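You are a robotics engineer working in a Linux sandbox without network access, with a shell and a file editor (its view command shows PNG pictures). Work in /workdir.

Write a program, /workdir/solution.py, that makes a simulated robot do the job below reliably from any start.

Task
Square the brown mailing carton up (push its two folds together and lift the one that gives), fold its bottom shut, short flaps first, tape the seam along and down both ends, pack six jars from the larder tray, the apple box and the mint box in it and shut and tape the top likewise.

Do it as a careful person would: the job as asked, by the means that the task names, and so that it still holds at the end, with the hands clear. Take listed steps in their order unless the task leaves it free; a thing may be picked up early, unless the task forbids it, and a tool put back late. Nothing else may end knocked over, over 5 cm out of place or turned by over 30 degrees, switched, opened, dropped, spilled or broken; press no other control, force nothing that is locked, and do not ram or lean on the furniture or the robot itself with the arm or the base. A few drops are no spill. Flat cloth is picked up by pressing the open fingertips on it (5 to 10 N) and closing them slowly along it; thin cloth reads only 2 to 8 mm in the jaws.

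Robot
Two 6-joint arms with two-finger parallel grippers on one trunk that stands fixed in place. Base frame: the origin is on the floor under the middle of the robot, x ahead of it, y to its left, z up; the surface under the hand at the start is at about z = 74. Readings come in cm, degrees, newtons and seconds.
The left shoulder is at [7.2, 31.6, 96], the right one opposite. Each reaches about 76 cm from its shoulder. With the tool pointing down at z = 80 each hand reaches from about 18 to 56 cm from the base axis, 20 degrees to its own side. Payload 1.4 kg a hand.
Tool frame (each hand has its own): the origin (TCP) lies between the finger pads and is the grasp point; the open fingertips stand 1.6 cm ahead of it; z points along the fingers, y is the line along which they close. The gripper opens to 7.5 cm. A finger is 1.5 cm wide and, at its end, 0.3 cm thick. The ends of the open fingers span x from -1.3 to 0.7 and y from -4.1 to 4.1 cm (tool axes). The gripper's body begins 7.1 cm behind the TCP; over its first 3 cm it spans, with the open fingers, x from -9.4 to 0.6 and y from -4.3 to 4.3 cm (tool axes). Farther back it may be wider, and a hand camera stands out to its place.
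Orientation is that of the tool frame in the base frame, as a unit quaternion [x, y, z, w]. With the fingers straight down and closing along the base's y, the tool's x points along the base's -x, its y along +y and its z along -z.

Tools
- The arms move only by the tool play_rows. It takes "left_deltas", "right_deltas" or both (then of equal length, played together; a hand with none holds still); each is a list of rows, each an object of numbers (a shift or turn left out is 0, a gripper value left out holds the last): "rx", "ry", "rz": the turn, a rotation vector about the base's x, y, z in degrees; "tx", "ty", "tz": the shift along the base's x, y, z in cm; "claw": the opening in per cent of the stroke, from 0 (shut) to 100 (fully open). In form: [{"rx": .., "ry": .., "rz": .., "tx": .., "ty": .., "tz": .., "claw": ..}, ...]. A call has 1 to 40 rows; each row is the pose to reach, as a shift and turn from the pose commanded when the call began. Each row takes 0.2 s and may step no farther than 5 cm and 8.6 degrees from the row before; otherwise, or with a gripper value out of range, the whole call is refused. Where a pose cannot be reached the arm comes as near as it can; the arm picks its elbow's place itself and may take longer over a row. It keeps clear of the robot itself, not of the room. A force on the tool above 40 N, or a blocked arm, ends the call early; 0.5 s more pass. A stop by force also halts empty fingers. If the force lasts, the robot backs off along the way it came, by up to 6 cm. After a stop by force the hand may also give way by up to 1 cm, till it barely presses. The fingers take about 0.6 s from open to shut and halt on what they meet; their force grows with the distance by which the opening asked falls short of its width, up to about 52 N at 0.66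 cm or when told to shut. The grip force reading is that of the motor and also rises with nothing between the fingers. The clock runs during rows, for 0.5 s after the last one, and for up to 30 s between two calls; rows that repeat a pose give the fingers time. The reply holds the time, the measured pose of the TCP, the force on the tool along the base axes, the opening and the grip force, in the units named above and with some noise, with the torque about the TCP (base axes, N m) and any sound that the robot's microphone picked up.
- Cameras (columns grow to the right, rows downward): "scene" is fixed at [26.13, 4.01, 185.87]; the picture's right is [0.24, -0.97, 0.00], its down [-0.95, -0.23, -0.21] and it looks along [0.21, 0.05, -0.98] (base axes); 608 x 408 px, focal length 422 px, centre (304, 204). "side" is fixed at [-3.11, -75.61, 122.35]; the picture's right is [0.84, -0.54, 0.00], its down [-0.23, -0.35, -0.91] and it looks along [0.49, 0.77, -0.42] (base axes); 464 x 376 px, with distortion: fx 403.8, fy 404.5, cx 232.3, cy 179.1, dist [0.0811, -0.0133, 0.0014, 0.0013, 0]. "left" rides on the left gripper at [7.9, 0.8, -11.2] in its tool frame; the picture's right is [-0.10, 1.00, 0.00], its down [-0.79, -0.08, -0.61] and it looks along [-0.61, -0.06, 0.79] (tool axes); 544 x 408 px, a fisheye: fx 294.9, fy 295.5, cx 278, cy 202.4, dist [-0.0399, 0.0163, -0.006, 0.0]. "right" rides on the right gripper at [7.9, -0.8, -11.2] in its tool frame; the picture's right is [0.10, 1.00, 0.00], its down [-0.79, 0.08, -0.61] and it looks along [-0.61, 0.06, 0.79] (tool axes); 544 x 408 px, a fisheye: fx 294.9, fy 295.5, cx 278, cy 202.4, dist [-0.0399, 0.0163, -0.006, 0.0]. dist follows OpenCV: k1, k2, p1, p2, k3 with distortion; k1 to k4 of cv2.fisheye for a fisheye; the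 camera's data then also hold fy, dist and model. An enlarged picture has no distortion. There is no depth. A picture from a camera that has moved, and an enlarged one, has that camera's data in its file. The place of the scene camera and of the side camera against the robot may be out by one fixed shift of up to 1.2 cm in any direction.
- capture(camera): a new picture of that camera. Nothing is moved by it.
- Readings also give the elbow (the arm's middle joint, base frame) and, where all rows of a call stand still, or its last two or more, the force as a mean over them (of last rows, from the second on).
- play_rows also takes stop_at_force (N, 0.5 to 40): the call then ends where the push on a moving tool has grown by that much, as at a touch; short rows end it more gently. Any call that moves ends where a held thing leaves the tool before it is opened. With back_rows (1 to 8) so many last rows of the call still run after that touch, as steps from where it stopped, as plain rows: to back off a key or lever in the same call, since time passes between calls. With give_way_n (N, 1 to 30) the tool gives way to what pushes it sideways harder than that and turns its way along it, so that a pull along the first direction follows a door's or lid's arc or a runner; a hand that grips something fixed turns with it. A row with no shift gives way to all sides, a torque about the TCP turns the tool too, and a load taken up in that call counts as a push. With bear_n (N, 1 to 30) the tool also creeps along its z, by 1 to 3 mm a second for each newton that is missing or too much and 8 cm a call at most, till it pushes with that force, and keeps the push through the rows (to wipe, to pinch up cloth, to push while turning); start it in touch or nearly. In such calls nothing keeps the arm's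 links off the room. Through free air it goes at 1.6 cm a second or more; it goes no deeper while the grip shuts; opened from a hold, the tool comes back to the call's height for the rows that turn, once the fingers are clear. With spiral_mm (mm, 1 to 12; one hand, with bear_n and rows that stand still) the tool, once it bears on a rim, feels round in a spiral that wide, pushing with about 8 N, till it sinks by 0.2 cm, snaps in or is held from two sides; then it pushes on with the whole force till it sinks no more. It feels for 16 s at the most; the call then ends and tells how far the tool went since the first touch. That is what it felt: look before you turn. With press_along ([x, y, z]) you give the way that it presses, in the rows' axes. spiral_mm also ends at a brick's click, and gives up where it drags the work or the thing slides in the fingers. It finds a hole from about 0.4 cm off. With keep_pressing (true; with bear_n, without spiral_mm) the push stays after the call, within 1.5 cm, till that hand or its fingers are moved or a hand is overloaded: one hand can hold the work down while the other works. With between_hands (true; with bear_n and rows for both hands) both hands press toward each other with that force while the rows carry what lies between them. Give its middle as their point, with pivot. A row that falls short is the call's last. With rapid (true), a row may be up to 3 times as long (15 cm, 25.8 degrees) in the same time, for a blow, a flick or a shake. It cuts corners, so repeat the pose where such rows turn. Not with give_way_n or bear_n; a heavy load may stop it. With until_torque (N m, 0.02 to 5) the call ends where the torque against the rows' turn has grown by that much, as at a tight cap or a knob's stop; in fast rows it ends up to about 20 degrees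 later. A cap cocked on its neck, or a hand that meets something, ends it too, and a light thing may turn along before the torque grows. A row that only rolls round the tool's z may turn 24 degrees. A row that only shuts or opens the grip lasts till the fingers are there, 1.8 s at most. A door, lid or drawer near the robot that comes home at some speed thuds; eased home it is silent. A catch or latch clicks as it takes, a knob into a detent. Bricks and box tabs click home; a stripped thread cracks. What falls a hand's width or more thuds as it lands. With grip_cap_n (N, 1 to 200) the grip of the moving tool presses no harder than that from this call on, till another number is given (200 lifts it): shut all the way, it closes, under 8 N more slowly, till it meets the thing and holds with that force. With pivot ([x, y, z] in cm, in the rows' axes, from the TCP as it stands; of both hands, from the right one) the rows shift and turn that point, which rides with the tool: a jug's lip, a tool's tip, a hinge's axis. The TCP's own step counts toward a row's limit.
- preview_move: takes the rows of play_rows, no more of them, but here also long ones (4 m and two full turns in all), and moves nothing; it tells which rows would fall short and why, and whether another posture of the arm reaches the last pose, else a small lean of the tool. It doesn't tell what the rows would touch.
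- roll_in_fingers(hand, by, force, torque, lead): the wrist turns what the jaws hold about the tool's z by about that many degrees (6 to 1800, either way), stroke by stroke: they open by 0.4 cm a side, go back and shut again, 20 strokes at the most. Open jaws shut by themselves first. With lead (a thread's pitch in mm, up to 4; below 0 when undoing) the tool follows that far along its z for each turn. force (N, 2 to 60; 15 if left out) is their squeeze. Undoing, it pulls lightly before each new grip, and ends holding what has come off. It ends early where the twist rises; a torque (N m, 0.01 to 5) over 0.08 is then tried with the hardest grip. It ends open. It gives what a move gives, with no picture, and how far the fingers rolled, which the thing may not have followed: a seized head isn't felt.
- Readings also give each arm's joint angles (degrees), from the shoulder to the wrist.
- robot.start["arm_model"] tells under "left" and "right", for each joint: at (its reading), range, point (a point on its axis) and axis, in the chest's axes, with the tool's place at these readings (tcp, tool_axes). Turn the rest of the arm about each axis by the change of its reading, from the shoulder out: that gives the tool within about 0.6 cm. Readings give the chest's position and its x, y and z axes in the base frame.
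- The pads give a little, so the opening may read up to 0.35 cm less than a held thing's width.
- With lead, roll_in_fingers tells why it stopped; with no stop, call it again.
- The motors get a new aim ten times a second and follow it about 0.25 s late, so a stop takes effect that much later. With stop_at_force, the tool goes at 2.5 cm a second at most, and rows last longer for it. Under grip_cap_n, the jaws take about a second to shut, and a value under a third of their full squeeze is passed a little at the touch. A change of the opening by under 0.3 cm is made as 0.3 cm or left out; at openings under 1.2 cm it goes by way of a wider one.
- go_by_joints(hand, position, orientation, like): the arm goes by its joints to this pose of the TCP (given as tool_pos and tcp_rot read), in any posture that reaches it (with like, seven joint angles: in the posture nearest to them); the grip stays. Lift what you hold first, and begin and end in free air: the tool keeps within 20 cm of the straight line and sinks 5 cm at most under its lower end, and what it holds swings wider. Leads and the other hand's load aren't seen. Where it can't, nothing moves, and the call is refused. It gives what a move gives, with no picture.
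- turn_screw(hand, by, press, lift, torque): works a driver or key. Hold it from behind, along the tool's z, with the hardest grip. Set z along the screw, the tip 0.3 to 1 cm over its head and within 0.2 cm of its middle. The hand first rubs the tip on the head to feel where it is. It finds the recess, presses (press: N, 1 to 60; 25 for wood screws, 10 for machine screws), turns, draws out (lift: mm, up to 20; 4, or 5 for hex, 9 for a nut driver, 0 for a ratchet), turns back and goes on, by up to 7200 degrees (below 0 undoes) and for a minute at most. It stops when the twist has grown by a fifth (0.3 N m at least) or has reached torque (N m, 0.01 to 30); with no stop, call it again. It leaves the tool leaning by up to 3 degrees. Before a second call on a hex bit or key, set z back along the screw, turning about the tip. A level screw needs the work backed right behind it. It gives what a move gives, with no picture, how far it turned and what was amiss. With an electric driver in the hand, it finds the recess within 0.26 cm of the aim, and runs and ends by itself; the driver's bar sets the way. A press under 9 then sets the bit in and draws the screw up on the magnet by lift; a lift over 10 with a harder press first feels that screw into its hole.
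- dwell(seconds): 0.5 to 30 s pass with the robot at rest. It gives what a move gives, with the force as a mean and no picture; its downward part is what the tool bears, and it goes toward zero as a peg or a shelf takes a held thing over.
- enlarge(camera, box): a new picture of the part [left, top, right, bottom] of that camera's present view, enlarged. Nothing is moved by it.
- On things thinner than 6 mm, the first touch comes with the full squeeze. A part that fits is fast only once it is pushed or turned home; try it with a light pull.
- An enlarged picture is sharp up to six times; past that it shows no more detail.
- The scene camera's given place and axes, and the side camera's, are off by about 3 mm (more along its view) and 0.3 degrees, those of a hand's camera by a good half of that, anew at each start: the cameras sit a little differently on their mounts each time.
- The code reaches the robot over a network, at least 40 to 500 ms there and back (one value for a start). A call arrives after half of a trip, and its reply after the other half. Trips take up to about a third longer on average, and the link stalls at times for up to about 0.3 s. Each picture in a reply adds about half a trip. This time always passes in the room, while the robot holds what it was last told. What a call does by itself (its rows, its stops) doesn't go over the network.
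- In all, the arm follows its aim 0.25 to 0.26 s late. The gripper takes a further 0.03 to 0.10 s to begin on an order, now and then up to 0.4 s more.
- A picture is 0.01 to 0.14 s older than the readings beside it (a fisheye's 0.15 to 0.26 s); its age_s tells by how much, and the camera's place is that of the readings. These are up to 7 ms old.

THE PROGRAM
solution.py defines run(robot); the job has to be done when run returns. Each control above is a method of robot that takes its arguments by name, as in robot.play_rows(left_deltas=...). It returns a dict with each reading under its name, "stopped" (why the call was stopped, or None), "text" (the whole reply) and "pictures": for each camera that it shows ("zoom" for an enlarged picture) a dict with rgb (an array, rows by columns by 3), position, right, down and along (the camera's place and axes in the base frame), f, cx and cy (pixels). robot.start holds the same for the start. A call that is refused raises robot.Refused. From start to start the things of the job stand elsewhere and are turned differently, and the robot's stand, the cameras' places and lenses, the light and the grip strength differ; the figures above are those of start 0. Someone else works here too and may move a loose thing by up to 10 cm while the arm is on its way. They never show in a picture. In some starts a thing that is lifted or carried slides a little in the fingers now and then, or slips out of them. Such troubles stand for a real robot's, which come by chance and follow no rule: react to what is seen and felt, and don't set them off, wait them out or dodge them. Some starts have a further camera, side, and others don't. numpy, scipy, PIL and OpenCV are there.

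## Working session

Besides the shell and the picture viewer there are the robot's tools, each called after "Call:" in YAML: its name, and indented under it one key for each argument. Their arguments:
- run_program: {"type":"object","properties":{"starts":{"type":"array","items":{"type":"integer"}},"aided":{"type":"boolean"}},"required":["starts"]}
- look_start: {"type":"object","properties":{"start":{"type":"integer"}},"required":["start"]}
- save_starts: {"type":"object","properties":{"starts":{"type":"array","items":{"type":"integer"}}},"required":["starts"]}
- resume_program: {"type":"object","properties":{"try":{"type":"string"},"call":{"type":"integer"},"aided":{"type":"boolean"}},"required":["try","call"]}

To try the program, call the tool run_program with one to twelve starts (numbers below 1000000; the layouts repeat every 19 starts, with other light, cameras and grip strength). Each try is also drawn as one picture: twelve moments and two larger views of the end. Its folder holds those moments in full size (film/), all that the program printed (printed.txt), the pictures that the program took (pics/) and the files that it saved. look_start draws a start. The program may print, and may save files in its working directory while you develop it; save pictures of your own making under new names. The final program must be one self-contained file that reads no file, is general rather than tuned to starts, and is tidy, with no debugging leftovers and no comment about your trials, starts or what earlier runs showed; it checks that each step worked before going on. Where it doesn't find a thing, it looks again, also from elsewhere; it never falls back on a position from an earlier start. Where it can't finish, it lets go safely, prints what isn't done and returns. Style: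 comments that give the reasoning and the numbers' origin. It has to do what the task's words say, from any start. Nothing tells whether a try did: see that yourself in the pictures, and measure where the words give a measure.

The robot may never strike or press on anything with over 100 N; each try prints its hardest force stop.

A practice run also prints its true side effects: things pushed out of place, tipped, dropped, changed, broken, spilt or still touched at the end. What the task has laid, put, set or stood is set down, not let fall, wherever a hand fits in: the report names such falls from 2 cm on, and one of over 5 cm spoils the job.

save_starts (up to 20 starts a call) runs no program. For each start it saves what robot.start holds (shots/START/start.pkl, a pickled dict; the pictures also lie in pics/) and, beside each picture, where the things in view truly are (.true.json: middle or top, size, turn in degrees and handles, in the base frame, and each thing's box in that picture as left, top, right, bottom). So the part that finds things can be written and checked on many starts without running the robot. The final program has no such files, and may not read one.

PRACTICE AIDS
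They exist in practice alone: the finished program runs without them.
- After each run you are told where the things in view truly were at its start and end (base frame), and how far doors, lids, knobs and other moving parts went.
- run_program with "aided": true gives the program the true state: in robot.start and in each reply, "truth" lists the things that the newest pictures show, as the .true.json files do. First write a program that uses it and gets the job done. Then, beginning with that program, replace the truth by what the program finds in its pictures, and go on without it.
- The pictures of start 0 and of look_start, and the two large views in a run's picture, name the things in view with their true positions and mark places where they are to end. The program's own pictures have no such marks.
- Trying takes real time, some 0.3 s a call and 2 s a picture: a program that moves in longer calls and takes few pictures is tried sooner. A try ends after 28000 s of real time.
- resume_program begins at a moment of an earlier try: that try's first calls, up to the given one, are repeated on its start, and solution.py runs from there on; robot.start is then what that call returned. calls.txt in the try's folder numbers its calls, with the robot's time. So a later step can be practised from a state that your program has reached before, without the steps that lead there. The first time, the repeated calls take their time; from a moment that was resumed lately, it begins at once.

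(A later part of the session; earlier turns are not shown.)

```bash
cd /workdir && ls && cat exp/flaps.py && cat exp/e41_.py && cat k.py
```

```text
__pycache__
build.sh
dry.py
exp
fit.py
fit2.py
k.py
last.sh
m0.png
m12.png
m16.png
m4.png
m8.png
mont.py
off.py
pics
reg.py
reg12.pkl
reg18.pkl
reg2.py
reg6.pkl
runs
shots
solution.py
src
st.py
start0
v.png
v2.png
def on(out,half,z,a,r=6.0,gap=0.0,u=0):
    a=math.radians(a); n=out*math.cos(a)+EZ*math.sin(a); d=-out*math.sin(a)+EZ*math.cos(a)
    return half*out+z*EZ+r*d+(0.175+gap)*n+u
def rep(rig,tag,which='bottom'):
    L,R=rig.left,rig.right
    print(NCALL[0],tag,flaps(which),'th',theta(),'F',L.force.round(0),R.force.round(0),'gap',L.gap,[(t['centre'],t['yaw']) for t in truth('brown mailing carton')])
def ang(n,which='bottom'): return 99 if os.environ.get('DRY') else ([x['now'] for x in Rig.truth if n+' '+which in x['name']] or [99])[0]
def fold_pose(out,h,a,u,g=3.6,up=0):
    short=abs(out[0])>.5
    if short: half,z,base,rho=11.18,h-.4,down(-90,16),np.interp(a,[0,15,48,60,90],[30,42,48,45,15])
    else: half,z,base,rho=7.68,h,down(180,58),min(np.interp(a,[0,15],[30,42]),math.degrees(math.asin(np.clip((5.3*math.cos(math.radians(a))-.2*(a<85))/g,0,1))))
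    ax=np.cross(out,EZ); Rm=rot(ax,rho)@base
    P=on(out,half,z,a,r=7.6,u=u)-2.3*rot(ax,max(a,rho))@EZ
    return tip_at(P+up*EZ,Rm,vec(.5,np.sign(out@base[:,1])*g/2,1.6)),g
def bar_pose(h,up,y=2.4): return tip_at(vec(5.8,y,h-.22+up),rot(EX,-max(up-2,0)*2)@down(180,-35),vec(-.5,0,1.6))
def close_flaps(rig,job,h,first=0,over=105,which='bottom'):
    L,R=rig.left,rig.right; END=vec(.3,0,1.6)
    S=tstand().shifted(job.off)
    def play(**tr):
        if rig.play({s:t+t[-1:] for s,t in tr.items()}): rig.play({s:t[-1:]*2 for s,t in tr.items()})
    def tr(tag,arm):
        T=S.inv()@tstand().shifted(job.off)
        print(NCALL[0],tag,flaps(which),'th',theta(),'C',T.p[:2].round(1),'%.0f'%heading(T.R[:,0]),'err',(S.R.T@(arm.at(TIP)-arm.aim(TIP))).round(1),'F',(S.R.T@arm.force).round(0))
    def fold(arm,out,u,stops,f,g=3.6,a0=0):
        P=fold_pose(out,h,0,u,g)[0]; arm.contact=vec(.5,np.sign(out@P.R[:,1])*g/2,1.6)
        for a1 in stops:
            play(**{arm.side:[(S@fold_pose(out,h,a,u,g)[0],g/.075,-EZ*f*np.clip(a/12+.2,0,1)) for a in np.linspace(a0,a1,2+int((a1-a0)/5))]}); tr('%s %d'%(out[:2],a1),arm); a0=a1
    def onto(arm,out,u,g=3.6,via=[]):
        P=S@fold_pose(out,h,0,u,g)[0]; o=S.R@out
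        rig.move(**{arm.side:via+[P.shifted(3.2*EZ+.9*o)]},claw=g/.075); rig.move(**{arm.side:P.shifted(.5*EZ+.3*o)},step=1.2)
    if first<=0:
        for out in (-EX,EX):
            S=tstand().shifted(job.off)
            onto(R,out,-.3*EY,via=[Pose(S(-14,8,h+11),S.R@down(-90,30))] if out[0]<0 else [Pose(S(3,0,h+9.5),S.R@down(-90,26))])
            fold(R,out,-.3*EY,(25,48,65,over+3),5)
            if ang('left' if out[0]>0 else 'right',which)<80: return False
            rig.call('dwell',seconds=2)
            P=[S@fold_pose(out,h,a,-.3*EY)[0] for a in (85,65,48)]
            rig.move(right=P+[P[-1].shifted(S.R@vec(-1.6*out[0],0,3.2))],push=0,step=1.3); tr('off',R)
    S=tstand().shifted(job.off)
    if first<=1:
        R.contact=vec(-5,0,-1.55)
        rig.move(right=[Pose(S(3,2,h+8),S.R@down(-120,25,-90)),S@bar_pose(h,5.5)],claw=0)
        rig.move(right=S@bar_pose(h,-.5),push=-5*EZ,step=.8); tr('bar',R); snap(rig,S(0,0,h),half=16)
        S=tstand().shifted(job.off)
        onto(L,-EY,7.8*EX,via=[(S@fold_pose(-EY,h,0,7.8*EX)[0]).shifted(S.R@vec(10,-1,3))])
        fold(L,-EY,7.8*EX,(25,48),6.5); snap(rig,S(0,0,h),half=16)
    if ang('back',which)<35: return False
    if first<=2:
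        rig.move(right=S@bar_pose(h,6),push=0,step=1.5); R.contact=END; tr('bar off',R)
        rig.move(right=Pose(S(-3,0,h+8),S.R@down(-90,24)))
        fold(L,-EY,7.8*EX,(62,75,90),6.5,a0=48)
    if ang('back',which)<70: return False
    def ra(gap=0): return S@tip_at(on(-EY,7.68,h,90,r=5.8,gap=gap,u=-2*EX),down(-90,18),END)
    if first<=3:
        S=tstand().shifted(job.off)
        rig.move(right=ra(1.5),step=2); rig.move(right=ra(),push=-14*EZ,step=.5); tr('pinned',R)
        rig.move(left=L.aim.shifted(S.R@vec(1,0,2.5)),push=0,step=1)
        onto(L,EY,6.5*EX,4.8,via=[L.aim.shifted(S.R@vec(9,0,4)),(S@fold_pose(EY,h,0,6.5*EX,4.8)[0]).shifted(S.R@vec(6,1,3.2))])
        fold(L,EY,6.5*EX,(45,90),6.5,4.8)
        L.contact=END; rig.move(left=L.aim,push=-20*EZ,rows=3); snap(rig,S(0,0,h),half=16)
    if ang('front',which)<70: return False
    rig.move(right=ra(4),push=0,step=1.2); tr('released',L)
    R.contact=TIP
    rig.move(right=[R.aim.shifted(vec(-2,-16,0)),Pose((44,-38,95),down(10,20))],step=4)
    return True
def run(robot):
    job=begin(robot,'041_start2','e'); h=17.2; rig=job.rig; L,R=rig.left,rig.right
    ok=close_flaps(rig,job,h); S=tstand().shifted(job.off); snap(rig,S(0,0,17),half=16)
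    if not ok: return
    G=tgun().shifted(job.off)
    A=Pose((-3.4,0,-0.7),down(0,25)); B=Pose((-1.6,0,-0.7),down(180))
    rig.move(right=[(G@A).shifted(7*EZ),G@A],claw=60,step=2.5); rig.move(right=G@A,claw=0,hold=3)
    R.load=(A.inv()(4,1.5,0),3.7); H=place(35,-46,60,76.9)
    rig.move(right=[(G@A).shifted(6*EZ),(H@A).shifted(6*EZ),(H@A).shifted(.8*EZ)],step=2.5)
    R.load=(np.zeros(3),0)
    rig.move(right=H@A,step=.5); rig.move(right=H@A,claw=60,hold=2)
    mid=Pose(H.p+vec(0,0,12),down(-25))
    rig.move(right=[(H@A).shifted(8*EZ),mid,(H@B).shifted(8*EZ),H@B],step=2.5,turn=8); rig.move(right=H@B,claw=0,hold=3)
    R.load=(B.inv()(4,1.5,0),3.7)
    rig.move(right=(H@B).shifted(14*EZ),step=2.5)
    C=S.shifted(17.38*EZ)
    def gun(u,z,psi):
        gx=-EZ*math.cos(math.radians(psi))-EX*math.sin(math.radians(psi)); gy=-EX*math.cos(math.radians(psi))+EZ*math.sin(math.radians(psi))
        return C@Pose((u,0,z),np.column_stack([gx,gy,np.cross(gx,gy)]))@Pose((-16.45,3.4,0))@B
    rig.move(right=[Pose((42,-40,102),(H@B).toward(gun(-17,0,-15),.3).R),gun(-19,-2,-15)]); rep(rig,'gun'); tall('gun','tape')
    snap(rig,S(-8,0,20),half=22,cams=('scene','side','right'))
    checkpoint(job,'g')
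exec(open('off.py').read())
exec(open('exp/flaps.py').read())
h=17.2
for S in (place(43.5,-9,113),):
  def chk(tag,side,P,g,angles,other=None):
    b=arm_balls(side,S@P,g)
    o={k:flap_block(S,out,half,z,angles[k]).distance(b) for k,(out,half,z) in dict(N=(EX,11.18,h-.4),F=(-EX,11.18,h-.4),A=(-EY,7.68,h),B=(EY,7.68,h)).items()}
    print(tag,'room %.0f'%solve_arm(side,S@P)[1],' '.join('%s %.1f'%kv for kv in o.items()),'' if other is None else 'arms %.1f'%apart(b,arm_balls('right',S@other,0)))
  for a in (0,25,45,55,70,90,105): chk('far %d'%a,'right',*fold_pose(-EX,h,a,-.3*EY),dict(N=0,F=a,A=0,B=0))
  for a in (0,25,45,55,70,90,105): chk('near %d'%a,'right',*fold_pose(EX,h,a,-.3*EY),dict(N=a,F=58,A=0,B=0))
  for a in (0,25,48,60,75,90): chk('A %d'%a,'left',*fold_pose(-EY,h,a,7.8*EX),dict(N=92,F=92,A=a,B=0),bar_pose(h,0))
  for a in (0,25,48,60,75,90): chk('B %d'%a,'left',*fold_pose(EY,h,a,6.5*EX,4.8),dict(N=92,F=92,A=90,B=a),tip_at(on(-EY,7.68,h,90,r=5.8,u=-2.5*EX),down(-90,18)))
```

```bash
cd /workdir && wc -l src/*.py
```

```text
  244 src/a_base.py
  193 src/b_robot.py
  116 src/c_see.py
  112 src/d_calib.py
  147 src/dev.py
   26 src/e_job.py
  838 total
```

```bash
cd /workdir && cat src/a_base.py src/b_robot.py
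```

```text
import math

import cv2
import numpy as np
from scipy import ndimage, optimize
from scipy.spatial.transform import Rotation

TABLE = 74.0
EX, EY, EZ = np.eye(3)
SIDES = ("left", "right")

# The carton, outside: long and short walls, their height, and the flaps (half a short wall).
LONG, WIDE, DEEP, FLAP, CARD = 22.0, 15.0, 9.6, 7.5, 0.35
FLAT_LONG, FLAT_WIDE = LONG + WIDE + 0.1, DEEP + 2 * FLAP + 0.2

TIP = np.array([-0.3, 0, 1.6]) # middle of the shut fingertips in the tool's frame


class Failed(Exception):
    """A step did not work and cannot be mended."""


# ------------------------------------------------------------------ geometry

def vec(*a):
    return np.array(a, float)


def unit(v):
    v = np.asarray(v, float)
    return v / np.linalg.norm(v)


def rot(axis, deg):
    return Rotation.from_rotvec(unit(axis) * math.radians(deg)).as_matrix()


def rotvec(R):
    """Rotation vector in degrees."""
    return np.degrees(Rotation.from_matrix(R).as_rotvec())


def from_rotvec(v):
    return Rotation.from_rotvec(np.radians(v)).as_matrix()


def heading(v):
    return math.degrees(math.atan2(v[1], v[0]))


def level(deg):
    return vec(math.cos(math.radians(deg)), math.sin(math.radians(deg)), 0)


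def wrap(a, period=360.0):
    return (a + period / 2) % period - period / 2


class Pose:
    """A rigid frame: origin p and axes R (columns)."""

    def __init__(self, p=(0, 0, 0), R=None):
        self.p = np.array(p, float)
        self.R = np.eye(3) if R is None else np.array(R, float)

    def __matmul__(self, other):
        return Pose(self.p + self.R @ other.p, self.R @ other.R)

    def __call__(self, *pts):
        pts = np.array(pts[0] if len(pts) == 1 else pts, float)
        return pts @ self.R.T + self.p

    def inv(self):
        return Pose(-self.R.T @ self.p, self.R.T)

    def shifted(self, v):
        return Pose(self.p + v, self.R)

    def turned(self, axis, deg, about=None):
        about = self.p if about is None else about
        Q = rot(axis, deg)
        return Pose(about + Q @ (self.p - about), Q @ self.R)

    def toward(self, other, t):
        return Pose(self.p + t * (other.p - self.p), from_rotvec(t * rotvec(other.R @ self.R.T)) @ self.R)

    def gap(self, other):
        """Distance (cm) and angle (degrees) to another pose."""
        return np.linalg.norm(other.p - self.p), np.linalg.norm(rotvec(other.R @ self.R.T))


def tool_axes(z, x):
    """Tool axes with the fingers along z and the camera side as near to x as can be."""
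    z = unit(z)
    x = unit(np.asarray(x, float) - z * np.dot(x, z))
    return np.column_stack([x, np.cross(z, x), z])


def down(yaw=0.0, lean=0.0, toward=None):
    """Fingers down, the camera behind them as seen along the heading yaw; lean tips them toward that or another heading."""
    return rot(level(90 + (yaw if toward is None else toward)), -lean) @ rot(EZ, yaw) @ np.diag([-1.0, 1.0, -1.0])


# ---------------------------------------------------------------- kinematics
# Link lengths as robot.start["arm_model"] gives them with the arm turned to its zero posture.
SHOULDER_Z, SHOULDER_OUT, UPPER = 96.0, 2.0, 26.4
FORE, FORE_BEND = math.hypot(24.5, 6.0), math.degrees(math.atan2(6.0, 24.5))
WRIST, WRIST_TO_TCP = 7.4, vec(4.4, 0, 16.63)
LIMITS = np.array([[-148, 173], [-88, 118], [2, 175], [-88, 88], [2, 178], [-118, 118]], float)


def hand_sign(side):
    return 1.0 if side == "left" else -1.0


def arm_frames(side, q):
    """Shoulder, elbow, wrist-pitch and wrist-centre points and the tool's pose at the joint angles q."""
    s = hand_sign(side)
    R = rot(EZ, -s * q[0])
    shoulder = vec(6, 30 * s, SHOULDER_Z) + R @ vec(SHOULDER_OUT, 0, 0)
    R = R @ rot(EY, q[1])
    elbow = shoulder + R @ vec(0, 0, UPPER)
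    R = R @ rot(EY, q[2] - 90)
    pitch = elbow + R @ vec(24.5, 0, 6.0)
    R = R @ rot(EY, q[3])
    centre = pitch + R @ vec(WRIST, 0, 0)
    R = R @ rot(EZ, s * (q[4] - 90)) @ rot(EX, -s * q[5]) @ rot(EY, 90)
    return shoulder, elbow, pitch, centre, Pose(centre + R @ WRIST_TO_TCP, R)


def solve_arm(side, pose):
    """Joint angles for a tool pose and their least room (degrees) to a limit; the room is negative out of reach."""
    s = hand_sign(side)
    w = pose.p - pose.R @ WRIST_TO_TCP - vec(6, 30 * s, SHOULDER_Z)
    yaw = heading(w)
    R = rot(EZ, -yaw) @ pose.R
    z = R[:, 2]
    tilt = math.degrees(math.atan2(-z[2], z[0]))
    if tilt < -120:
        tilt += 360
    swing = math.degrees(math.asin(np.clip(z[1], -1, 1)))
    x = (rot(EY, tilt) @ rot(EZ, swing)).T @ R[:, 0]
    roll = math.degrees(math.atan2(x[1], -x[2]))
    r = math.hypot(w[0], w[1]) - SHOULDER_OUT - WRIST * math.cos(math.radians(tilt))
    h = w[2] + WRIST * math.sin(math.radians(tilt))
    d = math.hypot(r, h)
    short = max(d - (UPPER + FORE), 0.0)
    d = min(max(d, 2.0), UPPER + FORE - 1e-6)
    inner = math.degrees(math.acos((UPPER ** 2 + FORE ** 2 - d * d) / (2 * UPPER * FORE)))
    lift = math.degrees(math.atan2(r, h) - math.acos((UPPER ** 2 + d * d - FORE ** 2) / (2 * UPPER * d)))
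    bend = 180 - inner + FORE_BEND
    q = vec(-s * yaw, lift, bend, tilt - lift - bend + 90, 90 + s * swing, -s * roll)
    # A nearly straight elbow is a limit too: 12 degrees from straight is counted as none to spare.
    room = min(np.min(q - LIMITS[:, 0]), np.min(LIMITS[:, 1] - q), 168 - inner - 10 * short)
    return q, room


# -------------------------------------------------------------------- shapes

def chain(a, b, radius):
    """Balls (rows of x, y, z, radius) along a line."""
    n = 2 + int(np.linalg.norm(np.subtract(b, a)) / max(radius, 1.0))
    return np.column_stack([np.linspace(a, b, n), np.full(n, radius)])


def hand_shape(gap):
    """The gripper as balls in the tool's frame, as measured in side views; gap is its opening."""
    parts = [chain((-4.4, 0, -10), (-4.4, 0, -15), 2.9), chain((-4.4, 0, -17), (-4.4, 0, -17), 4.2),
             chain((-1.6, 0, -12.3), (7, 0, -12.3), 1.2), chain((8.5, 0, -12), (8.5, 0, -12), 2.6)]
    for s in (-1, 1):
        for z, back, thick in ((1.5, -0.5, 0.2), (0.7, -1.3, 0.35), (-0.3, -2.2, 0.5), (-1.5, -3.4, 0.8),
                               (-2.8, -4.9, 1.25), (-4.0, -6.4, 1.7)):
            y, r = s * (gap + thick) / 2, thick / 2
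            parts.append(chain((0.6 - r, y, z), (back + r, y, z), r))
        parts.append(chain((-8.3, s * (gap / 2 + 1.2), -5.9), (-0.6, s * (gap / 2 + 1.2), -5.9), 1.2))
        parts += [chain((-8.5, s * y, -8.0), (-0.3, s * y, -8.0), 0.9) for y in (1.1, 3.4)]
    return np.vstack(parts)


def placed(pose, balls):
    return np.column_stack([pose(balls[:, :3]), balls[:, 3]])


class Block:
    """A box-shaped obstacle."""

    def __init__(self, pose, size):
        self.pose, self.half = pose, np.array(size, float) / 2

    def distance(self, balls):
        d = np.abs(self.pose.inv()(balls[:, :3])) - self.half
        return np.min(np.linalg.norm(np.maximum(d, 0), axis=1) + np.minimum(d.max(1), 0) - balls[:, 3])


# ------------------------------------------------------------------- cameras

class View:
    """One picture with the data of its camera."""

    def __init__(self, pic):
        self.rgb = np.asarray(pic["rgb"])
        self.pose = Pose(pic["position"], Rotation.from_matrix(
            np.column_stack([pic["right"], pic["down"], pic["along"]])).as_matrix())
        self.f = vec(pic["f"], pic.get("fy", pic["f"]))
        self.c = vec(pic["cx"], pic["cy"])
        self.model = pic.get("model")
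        self.dist = np.array(pic.get("dist", np.zeros(5)), float)

    def _bend(self, n):
        r2 = np.sum(n * n, -1, keepdims=True)
        k = self.dist
        if self.model == "fisheye":
            r = np.sqrt(r2) + 1e-9
            t = np.arctan(r)
            return n / r * t * (1 + t * t * (k[0] + t * t * (k[1] + t * t * (k[2] + t * t * k[3]))))
        if self.model:
            x, y = n[..., :1], n[..., 1:]
            skew = np.concatenate([2 * k[2] * x * y + k[3] * (r2 + 2 * x * x),
                                   k[2] * (r2 + 2 * y * y) + 2 * k[3] * x * y], -1)
            return n * (1 + r2 * (k[0] + r2 * (k[1] + r2 * k[4]))) + skew
        return n

    def pixel(self, pts):
        """Pixel (column, row; whole numbers at pixel middles) of base-frame points."""
        c = (np.asarray(pts, float) - self.pose.p) @ self.pose.R
        return self._bend(c[..., :2] / np.maximum(c[..., 2:], 1e-3)) * self.f + self.c - 0.5

    def ray(self, px):
        want = (np.asarray(px, float) + 0.5 - self.c) / self.f
        n = want
        if self.model == "fisheye":
            k, d = self.dist, np.linalg.norm(want, axis=-1, keepdims=True) + 1e-9
            t = d
            for _ in range(8):
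                t = d / (1 + t * t * (k[0] + t * t * (k[1] + t * t * (k[2] + t * t * k[3]))))
            n = want / d * np.tan(np.minimum(t, 1.55))
        elif self.model:
            for _ in range(8):
                n = n + want - self._bend(n)
        return np.concatenate([n, np.ones_like(n[..., :1])], -1) @ self.pose.R.T

    def at_height(self, px, z):
        d = self.ray(px)
        return self.pose.p + d * ((z - self.pose.p[2]) / d[..., 2])[..., None]


# -------------------------------------------------------------------- motion

class ArmModel:
    """Where a tool truly is at given joint readings.

    Its 14 numbers: six joint offsets, the shift and the tilt of the arm's foot, and the shift of the camera on its mount.
    """
    USUAL = np.r_[0, 0.4, np.zeros(8), -0.9, np.zeros(3)]
    SPREAD = np.r_[0.4, 0.4, 0.5, 2.5, 2.0, 2.5, 1.5, 1.5, 0.4, 0.3, 0.3, 0.18, 0.18, 0.18]
    SOFT = vec(0.19, 0.19, 0.22, 5.4, 5.6, 6.0)         # degrees that a motor lags its aim for each N m
    GIVE = vec(0.04, 0.025, 0.07, 0.34, 0.51, 0.5)      # degrees that a joint yields behind its motor for each N m
    WEIGHTS = (11.8, 9.8, 6.9, 8.8)                     # N: upper arm, forearm, wrist, hand

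    def __init__(self, side, numbers=None):
        self.side = side
        self.numbers = self.USUAL.copy() if numbers is None else numbers
        foot, tilt = vec(6, 30 * hand_sign(side), 92), from_rotvec([*self.numbers[9:11], 0])
        self.foot = Pose(foot - tilt @ foot + self.numbers[6:9], tilt)
        self.mount = Pose(self.numbers[11:14])

    def torques(self, q, forces=()):
        """Joint torques (N m) of the arm's own weight, and of outside forces given as (point on the tool, force)."""
        shoulder, elbow, pitch, centre, tool = arm_frames(self.side, q)
        s = hand_sign(self.side)
        across = level(90 - s * q[0])
        origins = np.array([vec(6, 30 * s, 0), shoulder, elbow, pitch, centre, centre])
        axes = np.array([-s * EZ, across, across, across, s * np.cross(unit(centre - pitch), across), -s * tool.R[:, 2]])

        def of(point, force):
            return np.sum(np.cross(point - origins, force) * axes, 1) / 100

        middles = [(shoulder + elbow) / 2, (elbow + pitch) / 2, (pitch + centre) / 2, centre + 7 * tool.R[:, 2]]
        own = sum(of(p, -w * EZ) * (np.arange(6) <= k + 1) for k, (p, w) in enumerate(zip(middles, self.WEIGHTS)))
        return own, sum((of(tool(p), f) for p, f in forces), np.zeros(6))

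    def true_pose(self, q, read, lag=0.0):
        """The motors' lag behind their aim tells the outside torques, and so how far the joints yield to them."""
        bent = q + self.numbers[:6] + self.GIVE * (self.torques(q)[0] - lag / self.SOFT)
        return self.foot @ arm_frames(self.side, bent)[-1] @ arm_frames(self.side, q)[-1].inv() @ read

    def joints_for(self, pose, forces=()):
        """The motors' aim that brings the tool to a true pose against outside forces."""
        q = solve_arm(self.side, self.foot.inv() @ pose)[0]
        own, outside = self.torques(q, forces)
        return q - self.numbers[:6] - self.GIVE * (own + outside) - self.SOFT * outside


class Arm:
    """One arm: aim and at are true poses, told and read are the same in the motors' terms.

    It bears a load (point on the tool, weight) and pushes with a force at its contact point.
    """

    def __init__(self, side, reply):
        self.side, self.model, self.told = side, ArmModel(side), None
        self.load, self.contact, self.push = (np.zeros(3), 0.0), TIP, np.zeros(3)
        self.take(reply)
        self.aim, self.claw = self.at, 100.0

    def take(self, reply):
        s = self.side
        self.q = np.delete(np.array(reply[s + "_joint angles"], float), 2)
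        self.read = Pose(reply[s + "_tool_pos"], Rotation.from_quat(reply[s + "_tcp_rot"]).as_matrix())
        self.told = self.told or self.read
        self.lag = solve_arm(s, self.told)[0] - solve_arm(s, self.read)[0]
        self.at = self.model.true_pose(self.q, self.read, self.lag)
        self.force = np.array(reply[s + "_ft_force"], float)
        self.gap = float(reply[s + "_finger_gap"])
        self.grip = float(reply[s + "_finger_force"])

    def refit(self, model):
        """Takes up a new model; the arm stays where it is."""
        self.model = model
        self.aim = self.at = model.true_pose(self.q, self.read, self.lag)

    def joints_for(self, pose, push):
        return self.model.joints_for(pose, [(self.load[0], -self.load[1] * EZ), (self.contact, -push)])

    def command(self, pose, push):
        return arm_frames(self.side, np.clip(self.joints_for(pose, push), LIMITS[:, 0] + 0.5, LIMITS[:, 1] - 0.5))[-1]

    def room(self, pose, push=np.zeros(3)):
        """Degrees to the nearest joint limit at this true pose."""
        q = self.joints_for(pose, push)
        return min(solve_arm(self.side, self.model.foot.inv() @ pose)[1], np.min(q - LIMITS[:, 0]), np.min(LIMITS[:, 1] - q))


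class Rig:
    """The robot, driven by true poses in the scene camera's frame."""

    def __init__(self, robot):
        self.robot = robot
        self.arms = {s: Arm(s, robot.start) for s in SIDES}
        self.left, self.right = self.arms["left"], self.arms["right"]
        self.scene_drop = 0.0
        self.scene = View(robot.start["pictures"]["scene"])

    def call(self, name, **args):
        reply = getattr(self.robot, name)(**args)
        if "left_tool_pos" in reply:
            for arm in self.arms.values():
                arm.told = None if reply["stopped"] else arm.told
                arm.take(reply)
        return reply

    def play(self, tracks, **options):
        """Plays equally long lists of (pose, claw, push), one a hand; tells why it stopped early, if it did."""
        sides = list(tracks)
        last = [self.arms[s].told for s in sides]
        rows = []
        for entries in zip(*tracks.values()):
            told = [self.arms[s].command(pose, push) for s, (pose, _, push) in zip(sides, entries)]
            # Pushes and loads lengthen the motors' steps: split those that pass a row's limits.
            n = math.ceil(max(max(d / 4.9, a / 8.5, 0.01) for d, a in (p.gap(t) for p, t in zip(last, told))))
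            rows += [([p.toward(t, (k + 1) / n) for p, t in zip(last, told)], entries) for k in range(n)]
            last = told
        for i in range(0, len(rows), 40):
            part, args = rows[i:i + 40], dict(options)
            for k, side in enumerate(sides):
                arm = self.arms[side]
                deltas = [np.r_[t[k].p - arm.told.p, rotvec(t[k].R @ arm.told.R.T), e[k][1]] for t, e in part]
                args[side + "_deltas"] = [dict(zip(("tx", "ty", "tz", "rx", "ry", "rz", "claw"), map(float, d))) for d in deltas]
                arm.told, (arm.aim, arm.claw, arm.push) = part[-1][0][k], part[-1][1][k]
            stopped = self.call("play_rows", **args)["stopped"]
            if stopped:
                for arm in self.arms.values():
                    arm.aim, arm.push = arm.at, np.zeros(3)
                return stopped
        return None

    def move(self, left=None, right=None, claw=None, push=None, step=3.0, turn=7.0, rows=1, hold=0, **options):
        """Straight moves through a pose or a list of poses; two hands pass their n-th poses together.

        claw and push are one value or one for each side; a push grows over the first leg.
        """
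        goals = {s: g if isinstance(g, list) else [g] for s, g in zip(SIDES, (left, right)) if g is not None}
        legs = max(len(g) for g in goals.values())
        claws, pushes = ({s: v.get(s) if isinstance(v, dict) else v for s in goals} for v in (claw, push))
        tracks = {s: [] for s in goals}
        last = {s: self.arms[s].aim for s in goals}
        for k in range(legs):
            nxt = {s: g[min(k, len(g) - 1)] for s, g in goals.items()}
            gaps = [last[s].gap(nxt[s]) for s in goals]
            n = max(rows, math.ceil(max(max(d / step, a / turn) for d, a in gaps)))
            for s in goals:
                arm = self.arms[s]
                c = arm.claw if claws[s] is None else claws[s]
                f = arm.push if pushes[s] is None else pushes[s] * np.ones(3)
                tracks[s] += [(last[s].toward(nxt[s], t), c, f + (arm.push - f) * (1 - t) * (k == 0))
                              for t in np.arange(1, n + 1) / n]
            last = nxt
        for track in tracks.values():
            track += track[-1:] * hold
        return self.play(tracks, **options)

    def feel(self, poses, way=-EZ, most=1.5):
        """Feels for a surface that the hands should meet at these poses; tells how much sooner each one met it."""
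        found = {}
        for depth in np.arange(0.2, most, 0.3):
            self.move(**{s: p.shifted(depth * way) for s, p in poses.items() if s not in found}, step=0.5)
            for side, pose in poses.items():
                arm = self.arms[side]
                if side not in found and -arm.force @ way > 6:    # friction alone reads up to 4 N
                    found[side] = (pose(arm.contact) - arm.at(arm.contact)) @ way
            if len(found) == len(poses):
                break
        return found

    def _placed(self, camera, picture):
        view = View(picture)
        if camera in SIDES:
            arm = self.arms[camera]
            view.pose = arm.at @ arm.model.mount @ arm.read.inv() @ view.pose
        elif camera == "scene":
            view.pose = view.pose.shifted(-self.scene_drop * EZ)
        return view

    def look(self, camera="scene"):
        return self._placed(camera, self.call("capture", camera=camera)["pictures"][camera])

    def zoom(self, camera, box):
        reply = self.call("enlarge", camera=camera, box=[int(round(b)) for b in box])
        return self._placed(camera, reply["pictures"]["zoom"])

    def close_up(self, point, half):
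        """An enlarged scene picture that shows at least half cm round the point."""
        size = vec(*self.scene.rgb.shape[1::-1])
        reach = half * self.scene.f[0] / ((point - self.scene.pose.p) @ self.scene.pose.R[:, 2])
        reach = size * min(reach / size[1], 0.5)
        middle = np.clip(self.scene.pixel(point), reach, size - reach)
        return self.zoom("scene", [*(middle - reach), *(middle + reach)])
```

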